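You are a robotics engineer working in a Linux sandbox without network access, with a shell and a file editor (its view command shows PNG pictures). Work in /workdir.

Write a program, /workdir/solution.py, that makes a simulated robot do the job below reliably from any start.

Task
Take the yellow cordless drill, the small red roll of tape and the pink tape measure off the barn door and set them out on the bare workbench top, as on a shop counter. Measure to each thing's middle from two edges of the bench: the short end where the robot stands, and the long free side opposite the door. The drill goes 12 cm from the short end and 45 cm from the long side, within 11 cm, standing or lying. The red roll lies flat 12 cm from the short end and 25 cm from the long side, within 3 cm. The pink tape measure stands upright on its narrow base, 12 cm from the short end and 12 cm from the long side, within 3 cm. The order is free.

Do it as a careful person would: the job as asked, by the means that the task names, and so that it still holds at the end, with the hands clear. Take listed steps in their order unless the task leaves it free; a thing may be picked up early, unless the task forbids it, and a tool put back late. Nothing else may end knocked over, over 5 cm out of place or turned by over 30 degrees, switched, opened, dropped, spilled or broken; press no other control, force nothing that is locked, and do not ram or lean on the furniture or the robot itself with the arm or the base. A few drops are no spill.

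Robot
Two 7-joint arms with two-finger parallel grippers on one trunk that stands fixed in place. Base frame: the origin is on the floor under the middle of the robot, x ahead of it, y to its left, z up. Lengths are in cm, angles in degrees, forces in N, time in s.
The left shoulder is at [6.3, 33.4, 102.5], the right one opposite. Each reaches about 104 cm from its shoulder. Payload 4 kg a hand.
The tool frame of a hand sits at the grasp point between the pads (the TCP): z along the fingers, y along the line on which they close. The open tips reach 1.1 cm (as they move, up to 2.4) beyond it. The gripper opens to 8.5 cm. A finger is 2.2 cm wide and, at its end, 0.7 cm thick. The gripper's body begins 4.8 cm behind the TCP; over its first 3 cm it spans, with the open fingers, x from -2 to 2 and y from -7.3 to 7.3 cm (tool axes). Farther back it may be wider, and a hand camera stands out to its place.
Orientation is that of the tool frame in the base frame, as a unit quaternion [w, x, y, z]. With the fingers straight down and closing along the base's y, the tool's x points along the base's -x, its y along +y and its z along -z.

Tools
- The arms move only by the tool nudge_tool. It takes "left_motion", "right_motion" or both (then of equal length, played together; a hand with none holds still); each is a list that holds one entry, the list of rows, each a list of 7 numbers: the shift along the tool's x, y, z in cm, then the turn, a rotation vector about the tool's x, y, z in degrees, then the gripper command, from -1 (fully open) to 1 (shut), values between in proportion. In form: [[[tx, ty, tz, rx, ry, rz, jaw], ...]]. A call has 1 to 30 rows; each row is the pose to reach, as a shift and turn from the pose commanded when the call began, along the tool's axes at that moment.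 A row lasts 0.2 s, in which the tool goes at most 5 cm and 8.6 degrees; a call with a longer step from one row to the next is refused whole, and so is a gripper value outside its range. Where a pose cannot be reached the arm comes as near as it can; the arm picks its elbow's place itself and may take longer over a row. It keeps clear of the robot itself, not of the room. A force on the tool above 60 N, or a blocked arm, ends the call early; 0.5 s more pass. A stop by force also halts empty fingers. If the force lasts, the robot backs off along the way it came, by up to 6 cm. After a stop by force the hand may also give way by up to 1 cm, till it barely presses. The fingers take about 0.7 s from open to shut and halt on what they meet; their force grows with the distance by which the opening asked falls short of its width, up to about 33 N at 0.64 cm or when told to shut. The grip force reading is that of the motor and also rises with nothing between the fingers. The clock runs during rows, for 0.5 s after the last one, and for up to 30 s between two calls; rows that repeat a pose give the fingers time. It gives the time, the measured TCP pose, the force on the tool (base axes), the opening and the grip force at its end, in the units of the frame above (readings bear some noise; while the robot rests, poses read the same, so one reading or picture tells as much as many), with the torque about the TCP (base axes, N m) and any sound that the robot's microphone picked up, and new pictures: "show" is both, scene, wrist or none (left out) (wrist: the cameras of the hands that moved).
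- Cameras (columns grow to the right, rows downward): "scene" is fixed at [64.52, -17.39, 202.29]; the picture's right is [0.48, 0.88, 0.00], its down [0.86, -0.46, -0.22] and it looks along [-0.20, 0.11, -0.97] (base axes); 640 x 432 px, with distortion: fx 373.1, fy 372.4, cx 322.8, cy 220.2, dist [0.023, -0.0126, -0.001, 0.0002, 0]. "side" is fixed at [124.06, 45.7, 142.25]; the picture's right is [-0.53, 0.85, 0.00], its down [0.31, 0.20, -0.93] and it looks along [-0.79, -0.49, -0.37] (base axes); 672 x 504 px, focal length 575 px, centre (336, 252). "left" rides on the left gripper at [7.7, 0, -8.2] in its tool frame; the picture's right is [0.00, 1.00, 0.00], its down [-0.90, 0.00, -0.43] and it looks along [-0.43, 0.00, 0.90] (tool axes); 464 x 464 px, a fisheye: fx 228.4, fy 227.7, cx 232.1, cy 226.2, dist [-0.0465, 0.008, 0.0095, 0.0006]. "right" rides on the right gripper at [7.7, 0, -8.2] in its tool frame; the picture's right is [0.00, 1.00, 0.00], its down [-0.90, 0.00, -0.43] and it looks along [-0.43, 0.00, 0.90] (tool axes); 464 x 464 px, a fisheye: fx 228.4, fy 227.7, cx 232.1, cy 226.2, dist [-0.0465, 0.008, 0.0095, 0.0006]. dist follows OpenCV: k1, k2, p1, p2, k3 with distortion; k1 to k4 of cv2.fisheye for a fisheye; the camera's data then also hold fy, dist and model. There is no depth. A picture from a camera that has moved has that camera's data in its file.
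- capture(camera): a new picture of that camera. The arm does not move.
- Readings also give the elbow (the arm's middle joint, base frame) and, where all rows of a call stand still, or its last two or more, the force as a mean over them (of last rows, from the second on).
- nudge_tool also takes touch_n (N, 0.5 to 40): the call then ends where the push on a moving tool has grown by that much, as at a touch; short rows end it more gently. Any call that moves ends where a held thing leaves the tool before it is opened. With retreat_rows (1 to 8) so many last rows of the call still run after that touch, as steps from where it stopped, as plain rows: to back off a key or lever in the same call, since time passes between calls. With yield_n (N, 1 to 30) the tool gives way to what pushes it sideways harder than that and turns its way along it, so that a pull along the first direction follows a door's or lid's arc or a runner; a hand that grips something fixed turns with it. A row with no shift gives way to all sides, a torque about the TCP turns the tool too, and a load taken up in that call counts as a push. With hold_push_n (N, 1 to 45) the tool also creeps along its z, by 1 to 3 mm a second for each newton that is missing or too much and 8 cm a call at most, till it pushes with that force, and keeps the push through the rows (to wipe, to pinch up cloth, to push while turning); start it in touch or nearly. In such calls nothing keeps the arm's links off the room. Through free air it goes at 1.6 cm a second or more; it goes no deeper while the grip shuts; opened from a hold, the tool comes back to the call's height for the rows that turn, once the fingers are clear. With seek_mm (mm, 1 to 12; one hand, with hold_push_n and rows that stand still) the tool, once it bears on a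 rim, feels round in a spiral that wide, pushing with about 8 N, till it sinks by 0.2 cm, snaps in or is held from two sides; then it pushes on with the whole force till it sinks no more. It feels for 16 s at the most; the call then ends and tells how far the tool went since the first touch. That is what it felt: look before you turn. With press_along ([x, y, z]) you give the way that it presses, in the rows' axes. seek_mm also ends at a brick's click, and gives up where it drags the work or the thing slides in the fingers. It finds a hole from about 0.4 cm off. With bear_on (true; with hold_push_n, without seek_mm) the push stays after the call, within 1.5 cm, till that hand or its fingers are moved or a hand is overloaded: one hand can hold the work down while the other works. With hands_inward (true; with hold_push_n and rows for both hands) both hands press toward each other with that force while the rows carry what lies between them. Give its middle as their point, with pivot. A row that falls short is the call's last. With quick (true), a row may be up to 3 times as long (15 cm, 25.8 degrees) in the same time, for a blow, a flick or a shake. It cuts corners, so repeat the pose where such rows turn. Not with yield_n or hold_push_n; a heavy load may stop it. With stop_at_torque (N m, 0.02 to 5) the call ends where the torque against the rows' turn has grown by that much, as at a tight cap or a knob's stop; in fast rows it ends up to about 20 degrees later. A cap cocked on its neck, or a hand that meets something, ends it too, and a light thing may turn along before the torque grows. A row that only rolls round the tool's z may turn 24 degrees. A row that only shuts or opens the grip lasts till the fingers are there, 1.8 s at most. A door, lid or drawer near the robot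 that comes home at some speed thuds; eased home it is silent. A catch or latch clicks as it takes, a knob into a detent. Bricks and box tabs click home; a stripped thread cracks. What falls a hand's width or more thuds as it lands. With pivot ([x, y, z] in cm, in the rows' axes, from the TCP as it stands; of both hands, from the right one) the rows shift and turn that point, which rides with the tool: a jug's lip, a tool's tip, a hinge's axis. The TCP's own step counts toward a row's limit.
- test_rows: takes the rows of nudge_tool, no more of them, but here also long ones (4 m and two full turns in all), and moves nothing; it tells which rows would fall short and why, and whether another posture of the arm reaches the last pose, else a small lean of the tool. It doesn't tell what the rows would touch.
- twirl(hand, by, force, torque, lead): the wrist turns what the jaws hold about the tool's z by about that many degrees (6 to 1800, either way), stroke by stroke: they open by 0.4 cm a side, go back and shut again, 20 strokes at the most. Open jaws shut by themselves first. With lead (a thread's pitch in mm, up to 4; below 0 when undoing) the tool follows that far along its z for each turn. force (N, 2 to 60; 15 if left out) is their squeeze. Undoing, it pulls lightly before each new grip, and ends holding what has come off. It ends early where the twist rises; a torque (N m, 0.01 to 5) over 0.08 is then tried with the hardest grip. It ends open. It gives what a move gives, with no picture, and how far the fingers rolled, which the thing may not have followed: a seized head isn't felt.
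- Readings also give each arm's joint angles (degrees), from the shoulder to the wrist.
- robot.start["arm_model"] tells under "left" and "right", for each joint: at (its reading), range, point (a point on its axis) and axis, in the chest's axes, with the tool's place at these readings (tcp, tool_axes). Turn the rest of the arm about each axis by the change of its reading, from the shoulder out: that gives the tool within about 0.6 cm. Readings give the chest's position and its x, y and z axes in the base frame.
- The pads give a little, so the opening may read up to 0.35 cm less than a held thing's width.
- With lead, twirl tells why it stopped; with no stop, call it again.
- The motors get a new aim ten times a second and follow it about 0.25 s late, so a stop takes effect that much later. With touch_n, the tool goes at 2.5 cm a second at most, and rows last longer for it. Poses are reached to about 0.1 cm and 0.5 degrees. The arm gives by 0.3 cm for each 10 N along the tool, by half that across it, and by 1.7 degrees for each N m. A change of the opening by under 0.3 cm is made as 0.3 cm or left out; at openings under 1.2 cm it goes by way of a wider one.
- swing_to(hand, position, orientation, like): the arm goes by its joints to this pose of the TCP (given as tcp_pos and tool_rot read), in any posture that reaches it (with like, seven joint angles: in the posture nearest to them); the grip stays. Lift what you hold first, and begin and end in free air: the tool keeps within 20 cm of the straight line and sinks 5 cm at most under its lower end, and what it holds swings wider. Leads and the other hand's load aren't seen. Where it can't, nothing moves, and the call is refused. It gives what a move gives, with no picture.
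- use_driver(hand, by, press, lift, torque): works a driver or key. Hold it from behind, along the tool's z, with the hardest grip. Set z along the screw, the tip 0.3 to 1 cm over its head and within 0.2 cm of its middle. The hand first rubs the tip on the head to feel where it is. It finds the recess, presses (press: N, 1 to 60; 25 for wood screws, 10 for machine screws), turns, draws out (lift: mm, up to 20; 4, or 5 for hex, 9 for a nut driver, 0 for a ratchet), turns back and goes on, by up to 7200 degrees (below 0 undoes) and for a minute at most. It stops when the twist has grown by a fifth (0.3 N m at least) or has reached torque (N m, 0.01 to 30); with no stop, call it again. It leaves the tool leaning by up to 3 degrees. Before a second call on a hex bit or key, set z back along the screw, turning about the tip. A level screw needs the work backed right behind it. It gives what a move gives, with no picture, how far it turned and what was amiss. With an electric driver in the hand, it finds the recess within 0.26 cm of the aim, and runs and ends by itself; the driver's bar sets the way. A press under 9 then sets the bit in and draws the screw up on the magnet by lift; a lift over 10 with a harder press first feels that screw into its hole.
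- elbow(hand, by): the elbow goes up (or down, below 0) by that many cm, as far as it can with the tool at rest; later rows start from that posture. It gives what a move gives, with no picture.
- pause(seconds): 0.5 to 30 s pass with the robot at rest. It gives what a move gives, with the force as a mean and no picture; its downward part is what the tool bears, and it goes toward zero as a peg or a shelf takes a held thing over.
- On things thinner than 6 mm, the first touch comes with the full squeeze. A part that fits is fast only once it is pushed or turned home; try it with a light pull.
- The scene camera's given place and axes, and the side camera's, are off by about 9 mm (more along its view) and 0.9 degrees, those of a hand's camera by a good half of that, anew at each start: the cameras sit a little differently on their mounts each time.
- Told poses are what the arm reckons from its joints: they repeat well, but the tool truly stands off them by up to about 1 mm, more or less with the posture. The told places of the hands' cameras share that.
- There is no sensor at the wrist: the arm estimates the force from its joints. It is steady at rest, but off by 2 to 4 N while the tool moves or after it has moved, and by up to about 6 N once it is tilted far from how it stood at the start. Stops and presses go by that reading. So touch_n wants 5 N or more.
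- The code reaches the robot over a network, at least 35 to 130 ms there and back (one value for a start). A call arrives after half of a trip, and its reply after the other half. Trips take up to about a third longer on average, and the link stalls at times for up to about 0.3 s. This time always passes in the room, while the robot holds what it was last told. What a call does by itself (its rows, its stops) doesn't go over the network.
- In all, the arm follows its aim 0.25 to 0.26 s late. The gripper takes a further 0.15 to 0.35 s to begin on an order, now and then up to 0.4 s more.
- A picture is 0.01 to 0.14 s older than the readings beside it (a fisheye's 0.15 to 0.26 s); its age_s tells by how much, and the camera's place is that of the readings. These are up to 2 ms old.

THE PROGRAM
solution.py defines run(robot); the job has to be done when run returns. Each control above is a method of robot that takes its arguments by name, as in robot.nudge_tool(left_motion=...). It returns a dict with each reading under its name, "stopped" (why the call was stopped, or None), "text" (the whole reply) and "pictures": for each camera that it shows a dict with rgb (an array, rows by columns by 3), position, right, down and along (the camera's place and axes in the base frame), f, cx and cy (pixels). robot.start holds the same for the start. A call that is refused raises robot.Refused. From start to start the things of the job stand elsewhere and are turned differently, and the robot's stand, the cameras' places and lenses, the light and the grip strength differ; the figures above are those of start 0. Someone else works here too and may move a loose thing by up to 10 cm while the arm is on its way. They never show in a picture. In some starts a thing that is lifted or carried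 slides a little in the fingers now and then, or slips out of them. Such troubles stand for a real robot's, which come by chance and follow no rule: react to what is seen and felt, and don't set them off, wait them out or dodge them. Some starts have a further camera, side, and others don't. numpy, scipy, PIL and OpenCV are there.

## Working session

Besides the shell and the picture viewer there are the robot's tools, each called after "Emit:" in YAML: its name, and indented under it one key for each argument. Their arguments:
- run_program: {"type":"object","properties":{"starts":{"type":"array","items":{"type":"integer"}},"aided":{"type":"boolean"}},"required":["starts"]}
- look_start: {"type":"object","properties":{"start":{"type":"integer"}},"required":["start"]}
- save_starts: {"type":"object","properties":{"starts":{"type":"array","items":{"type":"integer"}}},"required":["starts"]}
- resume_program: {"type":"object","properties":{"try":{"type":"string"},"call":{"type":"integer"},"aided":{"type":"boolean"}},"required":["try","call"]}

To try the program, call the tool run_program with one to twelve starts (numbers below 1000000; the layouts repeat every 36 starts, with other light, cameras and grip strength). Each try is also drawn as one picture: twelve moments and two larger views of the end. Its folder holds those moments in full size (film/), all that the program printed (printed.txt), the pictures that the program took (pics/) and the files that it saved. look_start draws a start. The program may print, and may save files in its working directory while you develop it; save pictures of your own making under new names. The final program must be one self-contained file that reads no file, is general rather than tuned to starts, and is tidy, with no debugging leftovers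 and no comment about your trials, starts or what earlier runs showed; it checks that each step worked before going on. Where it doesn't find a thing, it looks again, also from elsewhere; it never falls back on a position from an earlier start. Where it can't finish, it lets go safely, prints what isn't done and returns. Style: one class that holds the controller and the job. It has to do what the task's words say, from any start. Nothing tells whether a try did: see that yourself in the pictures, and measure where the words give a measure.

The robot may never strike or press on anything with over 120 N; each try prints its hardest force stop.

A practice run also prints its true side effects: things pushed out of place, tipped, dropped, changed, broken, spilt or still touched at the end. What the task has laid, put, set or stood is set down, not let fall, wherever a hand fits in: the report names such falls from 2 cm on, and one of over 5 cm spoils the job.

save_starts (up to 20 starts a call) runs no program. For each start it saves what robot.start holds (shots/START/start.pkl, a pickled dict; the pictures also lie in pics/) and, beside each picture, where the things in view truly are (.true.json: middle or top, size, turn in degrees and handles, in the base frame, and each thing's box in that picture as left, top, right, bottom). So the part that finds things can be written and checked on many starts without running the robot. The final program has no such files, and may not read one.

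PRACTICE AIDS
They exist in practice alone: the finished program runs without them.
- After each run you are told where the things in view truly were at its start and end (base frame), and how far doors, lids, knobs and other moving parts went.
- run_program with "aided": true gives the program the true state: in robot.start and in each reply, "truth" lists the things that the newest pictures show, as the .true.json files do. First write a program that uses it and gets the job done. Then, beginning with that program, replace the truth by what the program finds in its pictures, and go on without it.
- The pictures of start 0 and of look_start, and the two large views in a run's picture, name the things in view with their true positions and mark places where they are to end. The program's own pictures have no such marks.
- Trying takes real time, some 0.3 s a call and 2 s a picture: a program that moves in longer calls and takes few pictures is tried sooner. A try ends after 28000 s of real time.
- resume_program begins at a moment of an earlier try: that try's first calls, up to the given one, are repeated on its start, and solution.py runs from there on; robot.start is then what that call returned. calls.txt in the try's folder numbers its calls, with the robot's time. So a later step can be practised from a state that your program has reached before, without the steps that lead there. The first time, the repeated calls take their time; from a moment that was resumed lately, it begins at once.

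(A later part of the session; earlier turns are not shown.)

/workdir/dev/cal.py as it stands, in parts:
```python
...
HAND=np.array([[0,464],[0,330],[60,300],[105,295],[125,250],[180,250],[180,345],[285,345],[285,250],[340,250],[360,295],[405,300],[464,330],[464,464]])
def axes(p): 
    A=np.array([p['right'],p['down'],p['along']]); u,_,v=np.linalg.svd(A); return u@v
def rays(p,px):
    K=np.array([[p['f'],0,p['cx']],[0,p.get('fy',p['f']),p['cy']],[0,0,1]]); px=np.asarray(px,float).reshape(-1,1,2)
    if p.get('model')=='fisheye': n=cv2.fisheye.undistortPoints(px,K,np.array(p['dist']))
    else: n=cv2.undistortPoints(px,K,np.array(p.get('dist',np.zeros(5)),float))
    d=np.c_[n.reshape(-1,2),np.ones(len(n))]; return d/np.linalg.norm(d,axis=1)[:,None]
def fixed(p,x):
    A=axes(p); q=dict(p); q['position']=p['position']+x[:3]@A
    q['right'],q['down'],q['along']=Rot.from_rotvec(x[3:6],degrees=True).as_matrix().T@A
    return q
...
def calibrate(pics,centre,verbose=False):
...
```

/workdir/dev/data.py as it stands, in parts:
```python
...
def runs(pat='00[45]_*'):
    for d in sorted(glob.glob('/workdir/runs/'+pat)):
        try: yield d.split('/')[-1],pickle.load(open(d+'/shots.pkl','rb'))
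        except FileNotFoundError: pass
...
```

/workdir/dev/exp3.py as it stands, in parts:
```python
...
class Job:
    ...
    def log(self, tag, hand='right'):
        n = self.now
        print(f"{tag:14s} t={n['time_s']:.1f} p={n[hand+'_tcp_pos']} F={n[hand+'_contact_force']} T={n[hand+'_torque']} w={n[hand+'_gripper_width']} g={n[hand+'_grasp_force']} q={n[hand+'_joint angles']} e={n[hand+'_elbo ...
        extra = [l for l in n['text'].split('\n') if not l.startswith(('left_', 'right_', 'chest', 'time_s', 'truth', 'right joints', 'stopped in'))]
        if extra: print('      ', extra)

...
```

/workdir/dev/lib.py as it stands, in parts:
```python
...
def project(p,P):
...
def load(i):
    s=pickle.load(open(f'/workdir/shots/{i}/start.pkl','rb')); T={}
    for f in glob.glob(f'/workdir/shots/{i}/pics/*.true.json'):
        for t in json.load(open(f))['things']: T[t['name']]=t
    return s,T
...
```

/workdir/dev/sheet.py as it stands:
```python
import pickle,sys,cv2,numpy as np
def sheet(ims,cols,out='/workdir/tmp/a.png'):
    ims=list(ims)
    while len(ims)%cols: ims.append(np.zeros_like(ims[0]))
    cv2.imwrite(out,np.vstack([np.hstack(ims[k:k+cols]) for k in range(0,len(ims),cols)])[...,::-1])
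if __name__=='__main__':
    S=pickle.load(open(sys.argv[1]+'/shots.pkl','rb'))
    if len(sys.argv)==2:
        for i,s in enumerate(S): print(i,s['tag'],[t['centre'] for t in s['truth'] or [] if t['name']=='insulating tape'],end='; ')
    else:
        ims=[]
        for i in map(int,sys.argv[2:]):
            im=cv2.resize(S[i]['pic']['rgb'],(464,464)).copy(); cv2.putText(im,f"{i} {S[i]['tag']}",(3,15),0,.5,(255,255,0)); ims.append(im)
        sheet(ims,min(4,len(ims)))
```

View /workdir/tmp/a.png

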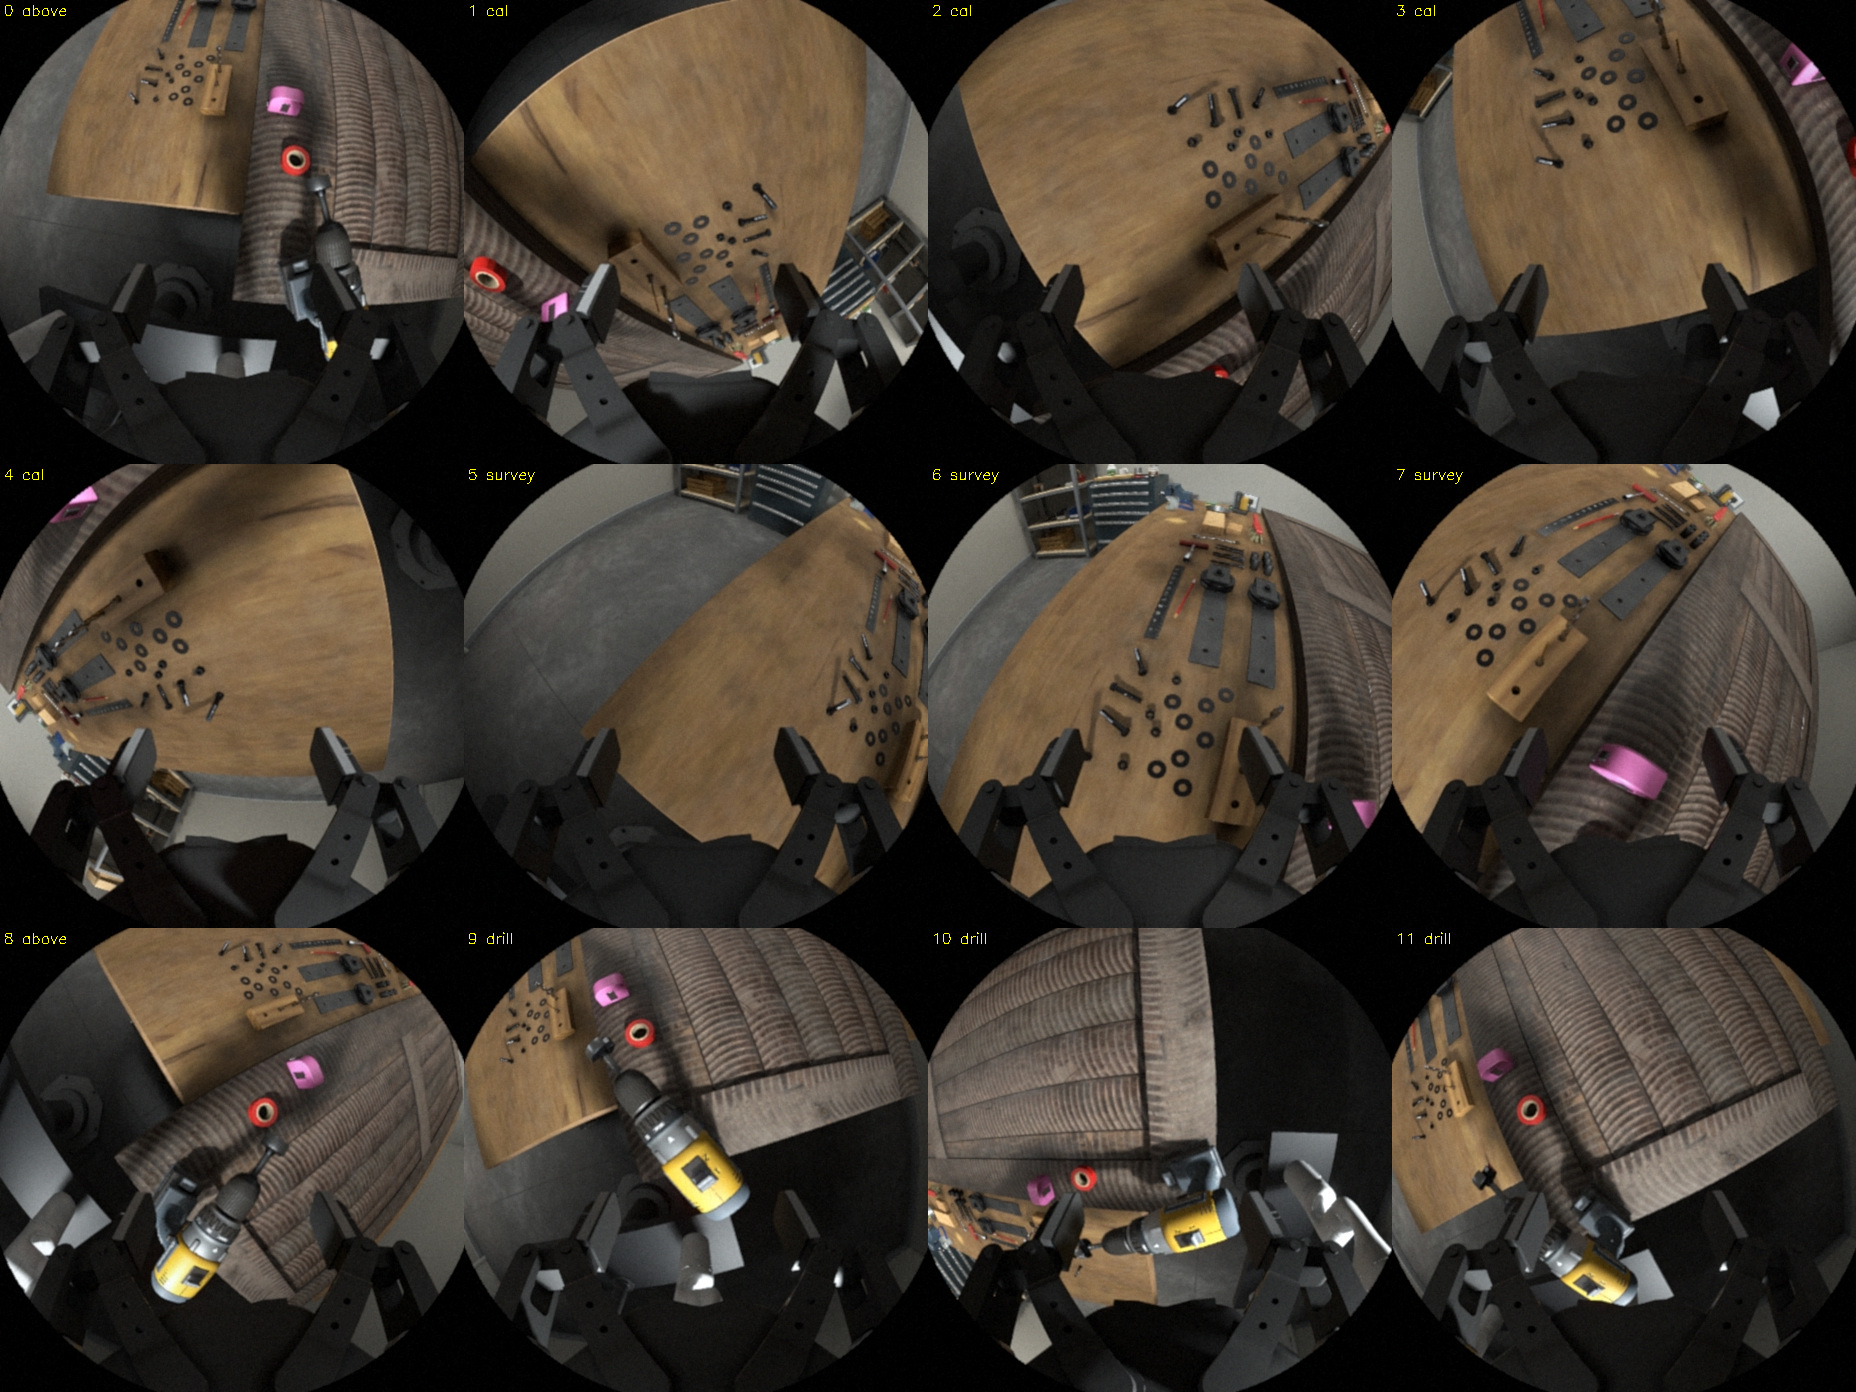

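```bash
cd /workdir; cat > tmp/c2.py <<'E'
import sys; sys.path.insert(0,'/workdir/dev')
from cal import *
from sheet import sheet
def own(s):
    p,R=s['pose']; q=dict(s['pic']); q['position']=p+R@[7.7,0,-8.2]; return q
out={}
for r,S in runs('00[456]_*'):
    V=[s for s in S if s['tag'].startswith(('cal','survey','above'))]
    for f in (lambda s:s['pic'],own):
        x,P,n,med=calibrate([f(s) for s in V],V[1]['pose'][0])
        lo=P[(P[:,2]>84)&(P[:,2]<87.5),2]
        print(r,x.round(2),n,len(P),round(med,3),np.median(lo).round(2))
r,S=next(runs('006_start2'))
print(S[9]['truth'])
E
python3 tmp/c2.py
cat > tmp/c3.py <<'E'
import sys; sys.path.insert(0,'/workdir/dev')
from cal import *
from sheet import sheet
ims=[]
for r,S in runs('006_*'):
    for s in S[8:]:
        t=tr(s,'cordless drill')
        if not t: continue
        c=project(s['pic'],np.array(t['centre'])+[0,0,5]).round().astype(int)
        im=np.pad(s['pic']['rgb'],((100,100),(100,100),(0,0)))[c[1]:c[1]+200,c[0]:c[0]+200]
        ims.append(cv2.resize((255*(im/255)**.7).astype(np.uint8),(440,440),interpolation=cv2.INTER_CUBIC))
sheet(ims,4)
E
python3 tmp/c3.py
```

```text
004_start0 [-0.2   0.09 -0.68  0.16  0.48 -0.01] 2351 1773 0.061 86.73
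004_start0 [-0.2   0.03 -0.6   0.12  0.47 -0.01] 2403 1813 0.06 86.69
005_start1 [ 0.08  0.19 -0.15  0.08 -0.45  0.15] 1041 723 0.076 86.15
005_start1 [ 0.03  0.34 -0.01  0.27 -0.36  0.05] 1017 688 0.076 86.24
005_start12 [ 0.09  0.   -0.76  0.07 -0.03  0.25] 1163 629 0.127 86.28
005_start12 [ 0.14 -0.03 -0.65  0.08 -0.11  0.31] 1206 652 0.126 86.26
005_start17 [-0.38 -0.56 -0.19 -0.29  0.43 -0.24] 1150 635 0.133 85.87
005_start17 [-0.37 -0.52 -0.16 -0.23  0.43 -0.36] 1188 649 0.132 85.92
005_start2 [-0.56  0.58 -0.8  -0.35  0.93  0.05] 817 354 0.187 87.02
005_start2 [-0.58  0.61 -0.74 -0.24  0.97  0.05] 863 377 0.179 87.11
005_start21 [ 0.32  0.26 -0.74  0.23 -0.43 -0.46] 1256 699 0.127 85.52
005_start21 [ 0.27  0.24 -0.76  0.2  -0.37 -0.5 ] 1235 793 0.102 85.61
005_start22 [ 0.58  0.41 -0.64 -0.31 -0.21 -0.13] 1649 999 0.112 86.74
005_start22 [ 0.61  0.41 -0.67 -0.32 -0.24 -0.11] 1663 968 0.114 86.76
005_start6 [-0.24 -0.01 -0.06  0.68  0.23  0.34] 1300 852 0.1 86.27
005_start6 [-0.19  0.06 -0.3   0.58  0.12  0.45] 1367 884 0.099 86.64
005_start7 [ 0.03  0.28  0.35  0.21 -0.52 -0.36] 1404 988 0.084 85.95
005_start7 [ 0.04  0.37  0.28  0.21 -0.48 -0.37] 1420 967 0.088 86.24
006_start2 [-0.13  0.31  0.13 -0.1   0.57  0.25] 1638 1094 0.084 86.03
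006_start2 [-0.15  0.32  0.12 -0.1   0.6   0.25] 1660 1058 0.094 86.12
006_start22 [ 0.58  0.37 -0.17 -0.23  0.01 -0.29] 2313 1663 0.072 86.07
006_start22 [ 0.6   0.37 -0.18 -0.24 -0.02 -0.26] 2359 1721 0.064 86.14
006_start7 [-0.09 -0.01  0.1  -0.31 -0.33 -0.07] 2184 1498 0.077 86.05
006_start7 [-0.09  0.03  0.16 -0.27 -0.32 -0.1 ] 2070 1465 0.072 86.09
[{'name': 'cordless drill', 'centre': [39.8, -44.1, 105.4], 'size': [6.8, 21.0, 11.7], 'yaw': 112.0, 'tilt': 90, 'foot_top_z': [94.8, 115.9], 'handles': [[37.7, -45.0, 101.8]]}, {'name': 'insulating tape', 'centre': [66.5, -39.7, 91.3], 'size': [6.2, 6.2, 1.9], 'yaw': -152.0, 'tilt': 0, 'foot_top_z': [90.4, 92.3]}, {'name': 'tape measure', 'centre': [79.8, -36.1, 93.9], 'size': [7.6, 3.8, 7.0], 'yaw': 90.0, 'tilt': 0, 'foot_top_z': [90.4, 97.4]}, {'name': 'drill gear slider', 'centre': [39.4, -44.2, 116.2], 'handles': [[39.4, -44.2, 116.5]], 'moves': 'slides', 'axis': [0.93, 0.37, 0.0], 'now': 0.0, 'shut_open': [0.0, 1.2]}, {'name': 'drill clutch collar', 'centre': [46.5, -41.4, 112.6], 'handles': [[46.8, -41.3, 112.6]], 'moves': 'turns', 'axis': [0.93, 0.37, 0.0], 'pivot': [46.6, -41.4, 112.6], 'now': 0.0, 'shut_open': [0.0, 240.0]}, {'name': 'drill chuck', 'centre': [50.1, -39.9, 112.6], 'moves': 'turns', 'axis': [0.93, 0.37, 0.0], 'pivot': [47.9, -40.8, 112.6], 'now': -0.0, 'shut_open': [0.0, 360.0]}, {'name': 'chuck sleeve', 'centre': [50.2, -39.9, 112.6], 'handles': [[49.8, -40.0, 112.6]], 'moves': 'turns', 'axis': [0.93, 0.37, 0.0], 'pivot': [50.3, -39.9, 112.6], 'now': 0.0, 'shut_open': [0.0, 180.0]}, {'name': 'drill direction switch', 'centre': [40.0, -43.5, 108.9], 'handles': [[41.0, -45.9, 108.9], [39.0, -41.0, 108.9]], 'moves': 'slides', 'axis': [-0.37, 0.93, 0.0], 'now': 0.5, 'shut_open': [-0.5, 0.5]}, {'name':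 'drill trigger', 'centre': [41.4, -43.5, 106.7], 'handles': [[42.1, -43.2, 106.7]], 'moves': 'slides', 'axis': [-0.93, -0.37, 0.0], 'now': -0.0, 'shut_open': [0.0, 0.9]}, {'name': '35 mm Forstner bit', 'centre': [54.2, -38.3, 112.6], 'size': [3.5, 3.5, 8.8], 'yaw': 112.0, 'tilt': 90, 'foot_top_z': [110.9, 114.4]}, {'name': 'black battery pack release key', 'centre': [44.8, -42.1, 95.3], 'handles': [[44.9, -42.0, 95.7]], 'moves': 'turns', 'axis': [-0.37, 0.93, 0.0], 'pivot': [42.3, -43.1, 95.0], 'now': -0.0, 'shut_open': [0.0, 9.0]}, {'name': 'black battery pack', 'centre': [40.5, -43.8, 93.0], 'size': [7.4, 5.2, 11.3], 'yaw': 112.0, 'tilt': 90, 'foot_top_z': [90.4, 95.5]}]
```

View /workdir/tmp/a.png

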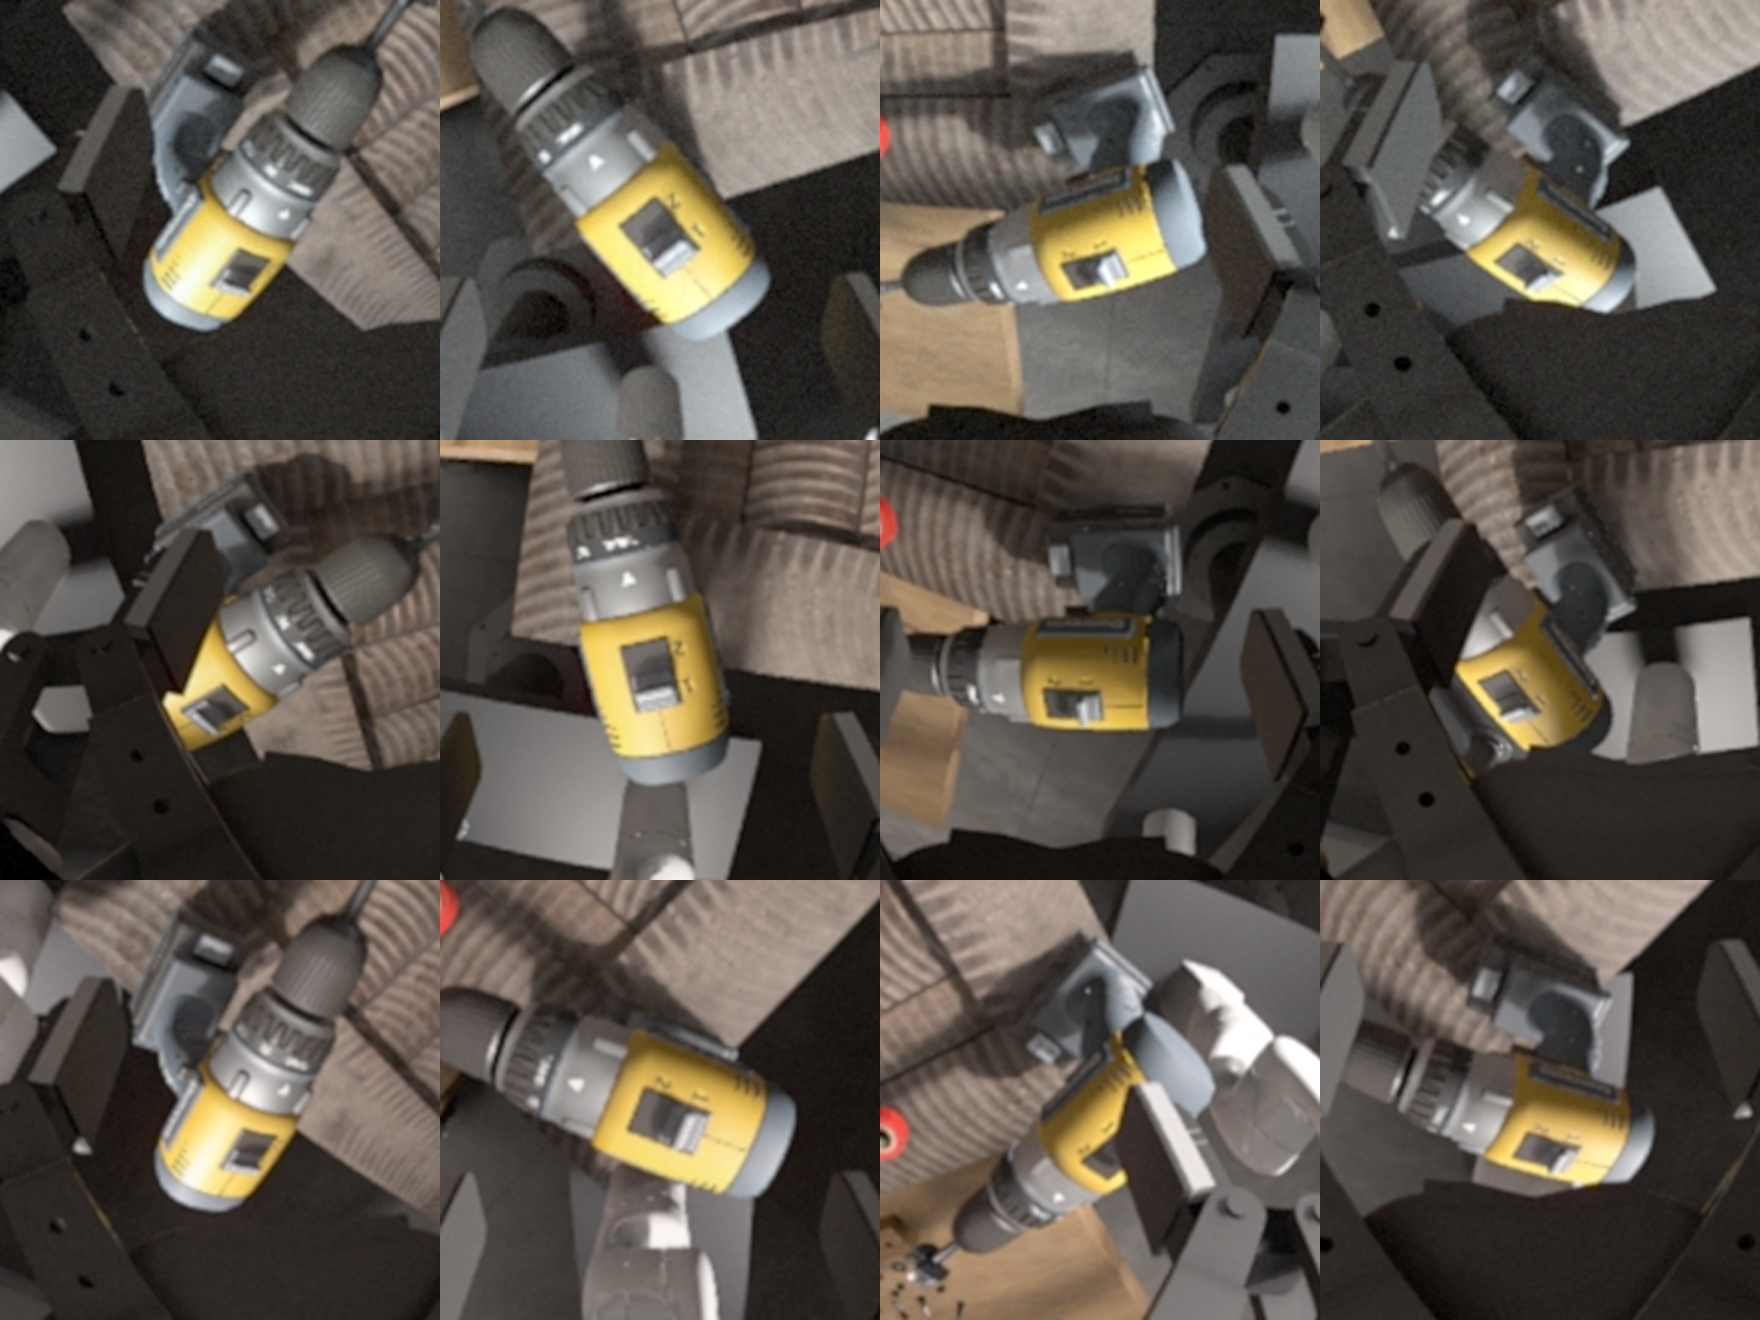

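```bash
cd /workdir; cat > tmp/c4.py <<'E'
import sys; sys.path.insert(0,'/workdir/dev')
from cal import *
from sheet import sheet
X={}
for r,S in runs('006_*'):
    V=[s for s in S if s['tag'].startswith(('cal','survey','above'))]
    X[r[4:]]=calibrate([s['pic'] for s in V],V[1]['pose'][0])[0]
D=[]
for r,S in runs('00[56]_*'):
    if r[4:] in X:
        for i,s in enumerate(S):
            if s['cam']=='right': D.append(dict(s,run=r,i=i,pic=fixed(s['pic'],X[r[4:]])))
pickle.dump(D,open('tmp/D.pkl','wb'))
ims=[]
for s in D:
    t=tr(s,'tape measure')
    if not t: continue
    d=np.linalg.norm(t['centre']-s['pic']['position'])
    c=project(s['pic'],np.array(t['centre'])).round().astype(int)
    if d>33 or np.hypot(*(c-232))>170: continue
    h=int(1500/d)
    im=np.pad(s['pic']['rgb'],((200,200),(200,200),(0,0)))[c[1]+200-h:c[1]+200+h,c[0]+200-h:c[0]+200+h]
    im=cv2.resize(im,(300,300),interpolation=cv2.INTER_CUBIC); cv2.putText(im,f"{s['run'][2:]} {s['i']} {s['tag'][-5:]}",(3,15),0,.5,(255,255,0))
    ims.append(im)
print(len(ims)); sheet(ims[:30],6)
E
python3 tmp/c4.py
```

```text
20
```

View /workdir/tmp/a.png

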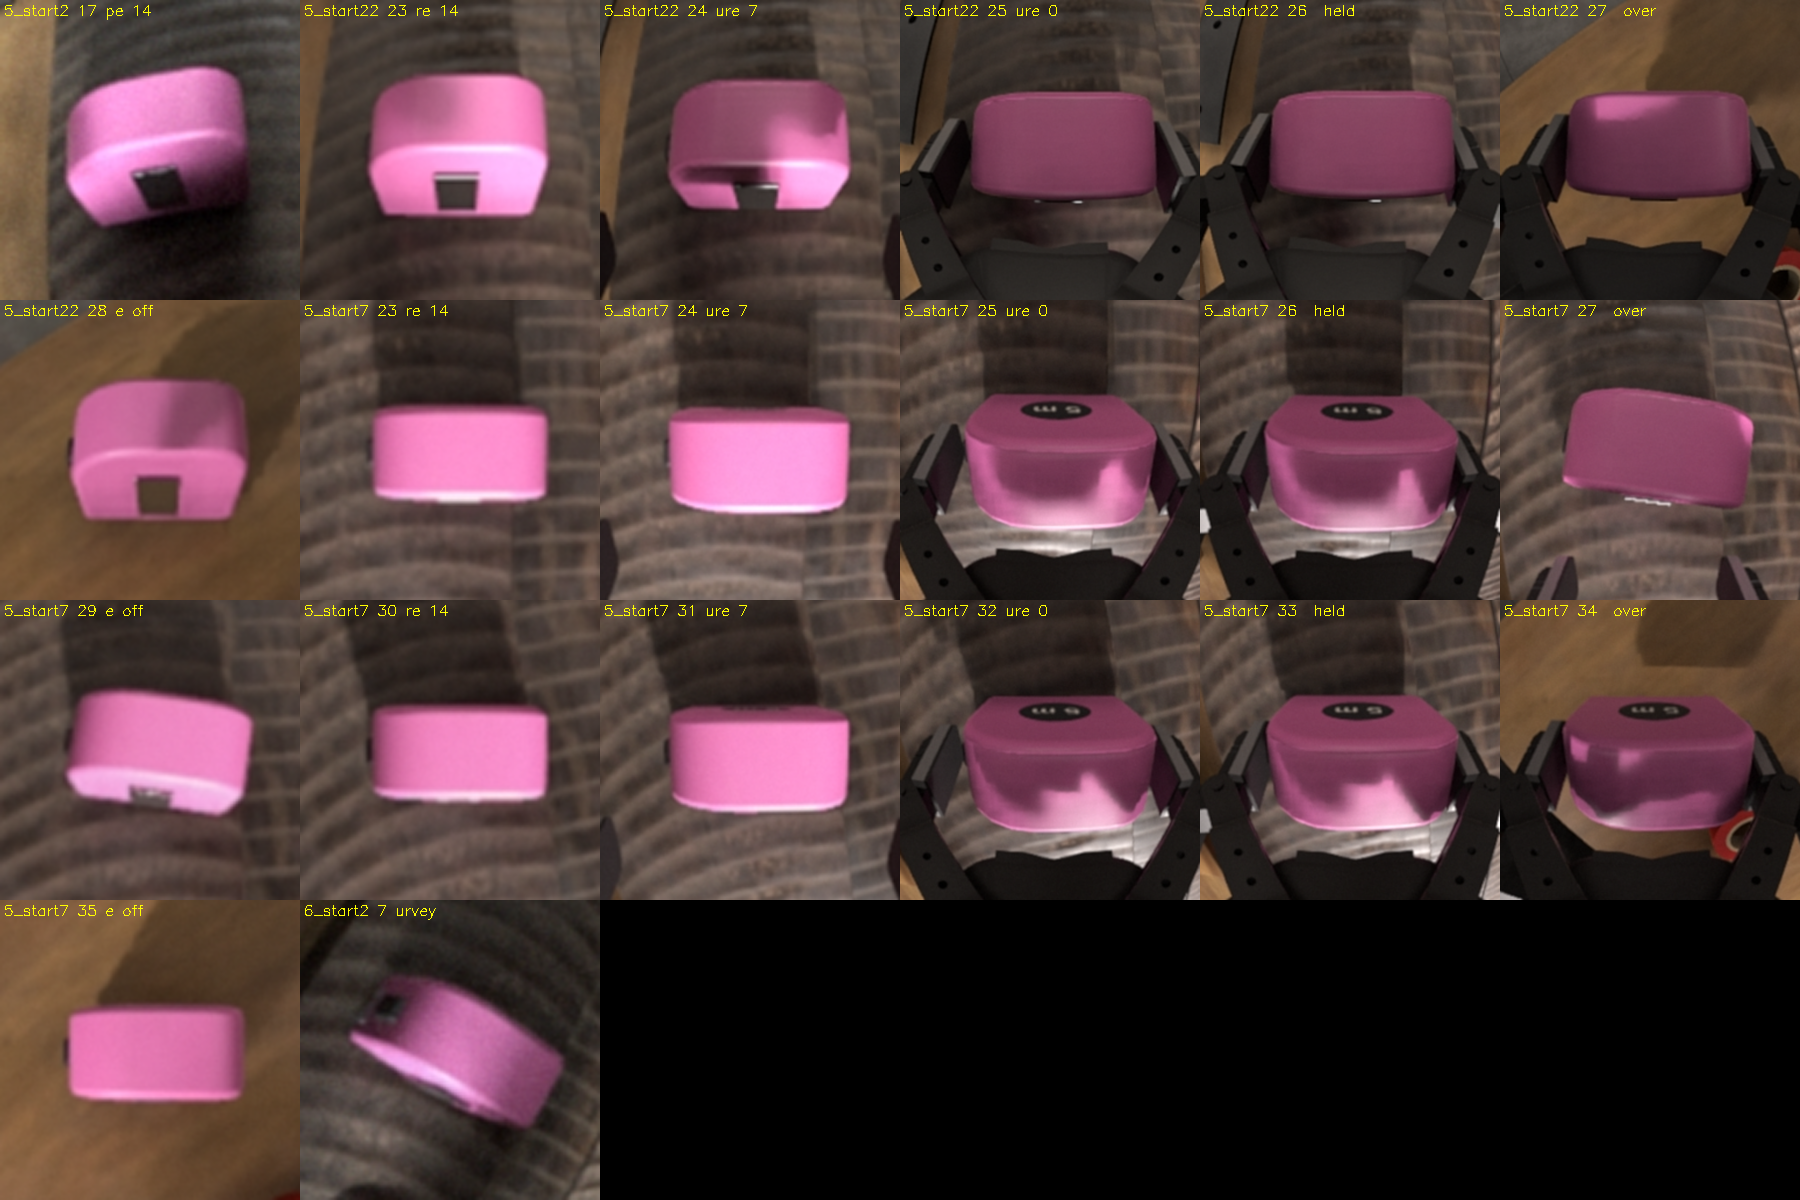

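```bash
cd /workdir; cat > dev/per.py <<'E'
import sys; sys.path.insert(0,'/workdir/dev')
from cal import *
from sheet import sheet
def turn(d): return Rot.from_euler('z',d,degrees=True).as_matrix()
def chroma(p,s=0.8):
    im=cv2.GaussianBlur(p['rgb'].astype(np.float32),(0,0),s)+6
    return np.log(im[...,0]/im[...,1]),np.log(im[...,2]/im[...,1]),im
def mask(p,name):
    a,b,im=chroma(p)
    if name=='tm': m=(a>0.25)&(b>0.12)&(im[...,0]>30)
    if name=='roll': m=(a>0.6)&(b>-0.4)&(b<0.45*a-0.15)&(im[...,0]>40)
    if name=='drill': m=(b<-0.62)&(a<-0.45*b-0.0)&(im[...,0]>40)
    return cv2.morphologyEx(m.astype(np.uint8),cv2.MORPH_OPEN,np.ones((3,3)))
FREE=np.zeros((464,464),np.uint8); cv2.circle(FREE,(232,226),228,1,-1); cv2.fillPoly(FREE,[HAND],0); FREE[:3]=0; FREE[:,:3]=0; FREE[:,-3:]=0
DIRS=np.array([np.cos(np.arange(48)*np.pi/24),np.sin(np.arange(48)*np.pi/24)])
def outline(p,name,centre,rad):
    m=mask(p,name); n,lab,st,cen=cv2.connectedComponentsWithStats(m)
    if n<2: return None
    d=rays(p,cen[1:])@axes(p); off=np.linalg.norm(np.cross(d,centre-p['position']),axis=1)
    ok=(off<rad)&(d@(centre-p['position'])>0)
    if not ok.any(): return None
    ok&=st[1:,4]>0.03*st[1:,4][ok].max()
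    m=np.r_[False,ok][lab].astype(np.uint8)
    c=np.vstack(cv2.findContours(m,cv2.RETR_EXTERNAL,cv2.CHAIN_APPROX_NONE)[0])[:,0]
    d=rays(p,c)@axes(p); z=d.mean(0); z/=np.linalg.norm(z); x=np.cross(axes(p)[1],z); x/=np.linalg.norm(x); B=np.array([x,np.cross(z,x),z])
    q=d@B.T; h=(q[:,:2]/q[:,2:])@DIRS; k=h.argmax(0)
    return dict(eye=p['position'],B=B,h=h.max(0),free=FREE[c[k,1],c[k,0]]>0,m=m)
def resid(o,P):
    q=(P-o['eye'])@o['B'].T; r=(((q[:,:2]/q[:,2:])@DIRS).max(0)-o['h'])*q[:,2].mean()
    return np.where(o['free'],r,np.minimum(r,0))
def tm(k):
    x0,x1,y0,y1,h,rf,rr,e=k; P=[]
    for inset,ys in ((0,(y0+e,y1-e)),(e*.3,(y0+e*.3,y1-e*.3)),(e,(y0,y1))):
        a=np.radians(np.arange(0,91,15))
        prof=np.vstack([np.c_[x1-rf+(rf-inset)*np.cos(a),h-rf+(rf-inset)*np.sin(a)],np.c_[x0+rr-(rr-inset)*np.cos(a),h-rr+(rr-inset)*np.sin(a)],[[x0+inset,inset],[x1-inset,inset]]])
        for y in ys: P.append(np.c_[prof[:,0],np.full(len(prof),y),prof[:,1]-3.5])
    return np.vstack(P)
def drill(k):
    P=[]; a=np.radians(np.arange(0,360,15)); pw=k[-1]
    for x,w,t,b in np.reshape(k[:-1],(-1,4)):
        P.append(np.c_[np.full(len(a),x),w*np.sign(np.cos(a))*abs(np.cos(a))**pw,7.2+np.where(np.sin(a)>0,t,-b)*abs(np.sin(a))**pw])
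    return np.vstack(P)
def roll(k):
    r,h=k; a=np.radians(np.arange(0,360,10))
    return np.vstack([np.c_[r*np.cos(a),r*np.sin(a),np.full(len(a),z)] for z in (-h/2,h/2)])
NAMES={'tm':'tape measure','drill':'cordless drill','roll':'insulating tape'}
def views(D,name,maxd=60):
    V=[]
    for s in D:
        t=tr(s,NAMES[name])
        if not t or abs(t['tilt']-(90 if name=='drill' else 0))>2 or s['width']<8.3: continue
        c=np.array(t['centre']); cc=c+[0,0,7*(name=='drill')]
        if np.linalg.norm(cc-s['pic']['position'])>maxd: continue
        o=outline(s['pic'],name,cc,6)
        if o and o['free'].mean()>0.4: V.append((s,o,c,t['yaw']-90*(name=='drill')))
    return V
if __name__=='__main__':
    D=pickle.load(open('tmp/D.pkl','rb'))
    for name,f,k0 in (('tm',tm,[-3.8,3.4,-1.7,1.9,7,3,2,.3]),('roll',roll,[3.1,1.9]),('drill',drill,[-4.5,3.1,3.1,3.3, -2,3.3,3.3,4, 2,3.3,3.3,4, 3.5,3,3,4,.8])):
        V=views(D,name,45); k0=np.array(k0,float)
        g=lambda k:np.concatenate([resid(o,f(k)@turn(y).T+c) for s,o,c,y in V]+[(k-k0)*.1])
        k=least_squares(g,k0,loss='cauchy',f_scale=0.15).x; print(name,len(V),k.round(2).tolist(),np.median(abs(g(k))))
        M=f(k)
        for s,o,c,y in V:
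            r=least_squares(lambda x:np.r_[resid(o,M@turn(y+x[2]).T+c+[x[0],x[1],0]),x*[.01,.01,.001]],[0,0,0],loss='cauchy',f_scale=0.15,x_scale=[1,1,10],diff_step=None)
            print('  ',s['run'],s['i'],s['tag'][-8:],round(np.linalg.norm(c-o['eye'])),o['free'].mean().round(2),(r.x[:2]@turn(y)[:2,:2]).round(2),r.x[2].round(1),np.sqrt(np.mean(r.fun**2)).round(2))
E
python3 dev/per.py
```

```text
tm 22 [-3.87, 3.26, -1.82, 1.99, 7.16, 2.56, 1.58, 0.55] 0.0746717451843058
   005_start2 2 cal0 43 0.5 [-0.13 -0.54] -7.6 0.17
   005_start2 3 cal1 45 0.46 [-0.05  0.34] -5.4 0.13
   005_start2 5 cal3 40 1.0 [-0.22  0.15] -3.8 0.21
   005_start2 17  tape 14 26 1.0 [ 0.09 -0.16] 3.7 0.11
   005_start2 18 g tape 7 19 1.0 [-0.09 -0.03] -1.7 0.23
   005_start2 19 g tape 0 13 0.5 [ 0.05 -0.22] 4.1 0.04
   005_start22 7 survey 45 1.0 [-0.21  0.28] -0.6 0.18
   005_start22 23 asure 14 24 1.0 [ 0.   -0.05] 1.1 0.07
   005_start22 24 easure 7 18 1.0 [-0.02  0.14] 0.6 0.05
   005_start22 28 sure off 24 1.0 [0.04 0.16] -0.2 0.12
   005_start7 17  tape 14 37 0.48 [0.08 0.17] -1.2 0.04
   005_start7 23 asure 14 24 1.0 [ 0.01 -0.05] -0.2 0.04
   005_start7 24 easure 7 17 0.83 [ 0.06 -0.01] -0.2 0.04
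   005_start7 29 sure off 26 1.0 [0.04 0.06] 0.1 0.07
   005_start7 30 asure 14 24 1.0 [ 0.06 -0.06] 0.5 0.04
   005_start7 31 easure 7 17 0.88 [ 0.02 -0.08] -0.5 0.03
   005_start7 35 sure off 24 1.0 [ 0.23 -0.01] 0.6 0.1
   006_start2 7 survey 27 1.0 [ 0.04 -0.11] 1.0 0.07
   006_start22 6 survey 43 0.79 [-0.37 -0.07] -0.5 0.11
   006_start22 7 survey 38 0.92 [-0.2  -0.09] -2.3 0.1
   006_start7 6 survey 44 0.62 [-0.13  0.06] -1.5 0.12
   006_start7 7 survey 37 1.0 [ 0.1 -0. ] -2.6 0.17
roll 22 [3.18, 1.99] 0.11728361807581353
   005_start2 2 cal0 41 1.0 [-0.16  0.23] -6.7 0.15
   005_start2 5 cal3 43 0.52 [0.53 0.36] 10.7 0.11
   005_start2 12  drill 0 39 1.0 [0.09 0.  ] -22.5 1.45
   005_start2 17  tape 14 24 1.0 [0.05 0.04] -0.5 0.05
   005_start2 18 g tape 7 18 1.0 [0.13 0.07] -0.8 0.04
   005_start2 19 g tape 0 12 0.6 [0.07 0.03] 2.9 0.03
   005_start22 2 cal0 36 0.52 [0.1  0.13] -16.1 0.1
   005_start22 12  drill 0 40 1.0 [0.17 0.35] -1.1 1.55
   005_start22 17  tape 14 25 1.0 [ 0.2  -0.26] 5.0 0.03
   005_start22 18 g tape 7 18 1.0 [ 0.17 -0.14] 1.3 0.04
   005_start22 19 g tape 0 12 0.71 [ 0.19 -0.13] -2.8 0.04
   005_start22 22 tape off 25 1.0 [ 0.05 -0.24] -0.3 0.04
   005_start7 4 cal2 39 0.65 [0.52 0.19] 15.9 0.2
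   005_start7 12  drill 0 39 1.0 [0.12 0.04] 30.9 1.36
   005_start7 17  tape 14 24 1.0 [ 0.1  -0.03] -23.0 0.08
   005_start7 18 g tape 7 18 1.0 [ 0.1  -0.05] -1.6 0.04
   005_start7 19 g tape 0 12 0.44 [ 0.2  -0.01] -0.6 0.93
   005_start7 22 tape off 25 1.0 [ 0.07 -0.09] -1.5 0.04
   006_start2 1 cal 38 0.73 [0.07 0.25] 1.7 0.09
   006_start22 1 cal 35 0.56 [0.38 0.1 ] 9.6 0.06
   006_start22 3 cal 33 0.42 [ 0.3  -0.18] -1.0 0.04
   006_start7 1 cal 38 0.71 [ 0.27 -0.11] 14.8 0.16
drill 24 [-3.76, 3.14, 3.15, 0.89, -1.53, 2.94, 3.69, 2.55, 2.55, 3.06, 3.37, 1.77, 2.97, 2.89, 2.99, -2.99, 0.79] 0.0896727580406473
   005_start2 1 start 38 0.56 [-0.09  0.71] 11.1 0.32
   005_start2 10 drill 14 31 1.0 [-0.08 -0.05] -1.7 0.06
   005_start2 11  drill 7 24 1.0 [-0.07 -0.06] -0.9 0.09
   005_start2 15 rill off 31 1.0 [ 0.05 -0.3 ] -0.0 0.07
   005_start22 1 start 33 0.79 [0.03 0.03] -2.0 0.11
   005_start22 10 drill 14 31 1.0 [-0.08 -0.09] -1.4 0.09
   005_start22 11  drill 7 25 1.0 [-0.02 -0.16] 0.2 0.08
   005_start22 15 rill off 31 1.0 [ 0.11 -0.11] 0.3 0.07
   005_start22 30 drill 14 31 1.0 [ 0.1  -0.28] 0.2 0.07
   005_start22 31  drill 7 25 1.0 [ 0.11 -0.17] 0.1 0.06
   005_start7 1 start 27 0.77 [ 0.03 -0.25] 0.5 0.09
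   005_start7 10 drill 14 31 1.0 [-0.06  0.01] 0.0 0.07
   005_start7 11  drill 7 25 1.0 [-0.12 -0.01] -0.2 0.08
   005_start7 15 rill off 31 1.0 [ 0.17 -0.18] 0.4 0.1
   005_start7 37 drill 14 31 1.0 [ 0.15 -0.19] -0.1 0.1
   005_start7 38  drill 7 25 1.0 [ 0.14 -0.15] -0.4 0.16
   006_start2 9 drill 33 1.0 [-0.08  0.06] -0.5 0.1
   006_start2 10 drill 36 0.75 [0.01 0.08] 0.3 0.1
   006_start22 9 drill 33 1.0 [-0.11 -0.13] -0.6 0.09
   006_start22 10 drill 37 1.0 [ 0.03 -0.04] 0.4 0.08
   006_start7 8 above 37 0.52 [-1.08 -0.04] -6.5 0.12
   006_start7 9 drill 33 1.0 [-0.08  0.11] 0.1 0.15
   006_start7 10 drill 36 0.48 [0.03 0.11] 1.7 0.05
   006_start7 11 drill 37 0.44 [0.07 0.05] -2.1 0.09
```

```bash
cd /workdir; cat > tmp/c5.py <<'E'
import sys; sys.path.insert(0,'/workdir/dev')
from per import *
D=pickle.load(open('tmp/D.pkl','rb'))
sel=[('005_start2',12),('005_start22',12),('005_start7',19),('005_start2',18),('005_start2',1),('005_start2',11),('005_start7',38),('006_start2',6),('006_start22',6),('006_start7',5),('006_start7',8),('005_start22',35)]
ims=[]
for s in D:
    if (s['run'],s['i']) in sel:
        im=s['pic']['rgb'].copy()
        for n,c in (('tm',(0,255,0)),('roll',(0,255,255)),('drill',(0,0,255))):
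            cv2.drawContours(im,cv2.findContours(mask(s['pic'],n),cv2.RETR_LIST,cv2.CHAIN_APPROX_NONE)[0],-1,c,1)
        cv2.polylines(im,[HAND],True,(255,255,255))
        cv2.putText(im,f"{s['run'][2:]} {s['i']} {s['tag'][-5:]}",(3,15),0,.5,(255,255,0)); ims.append(im)
sheet(ims,4)
E
python3 tmp/c5.py
```

```text
(no output)
```

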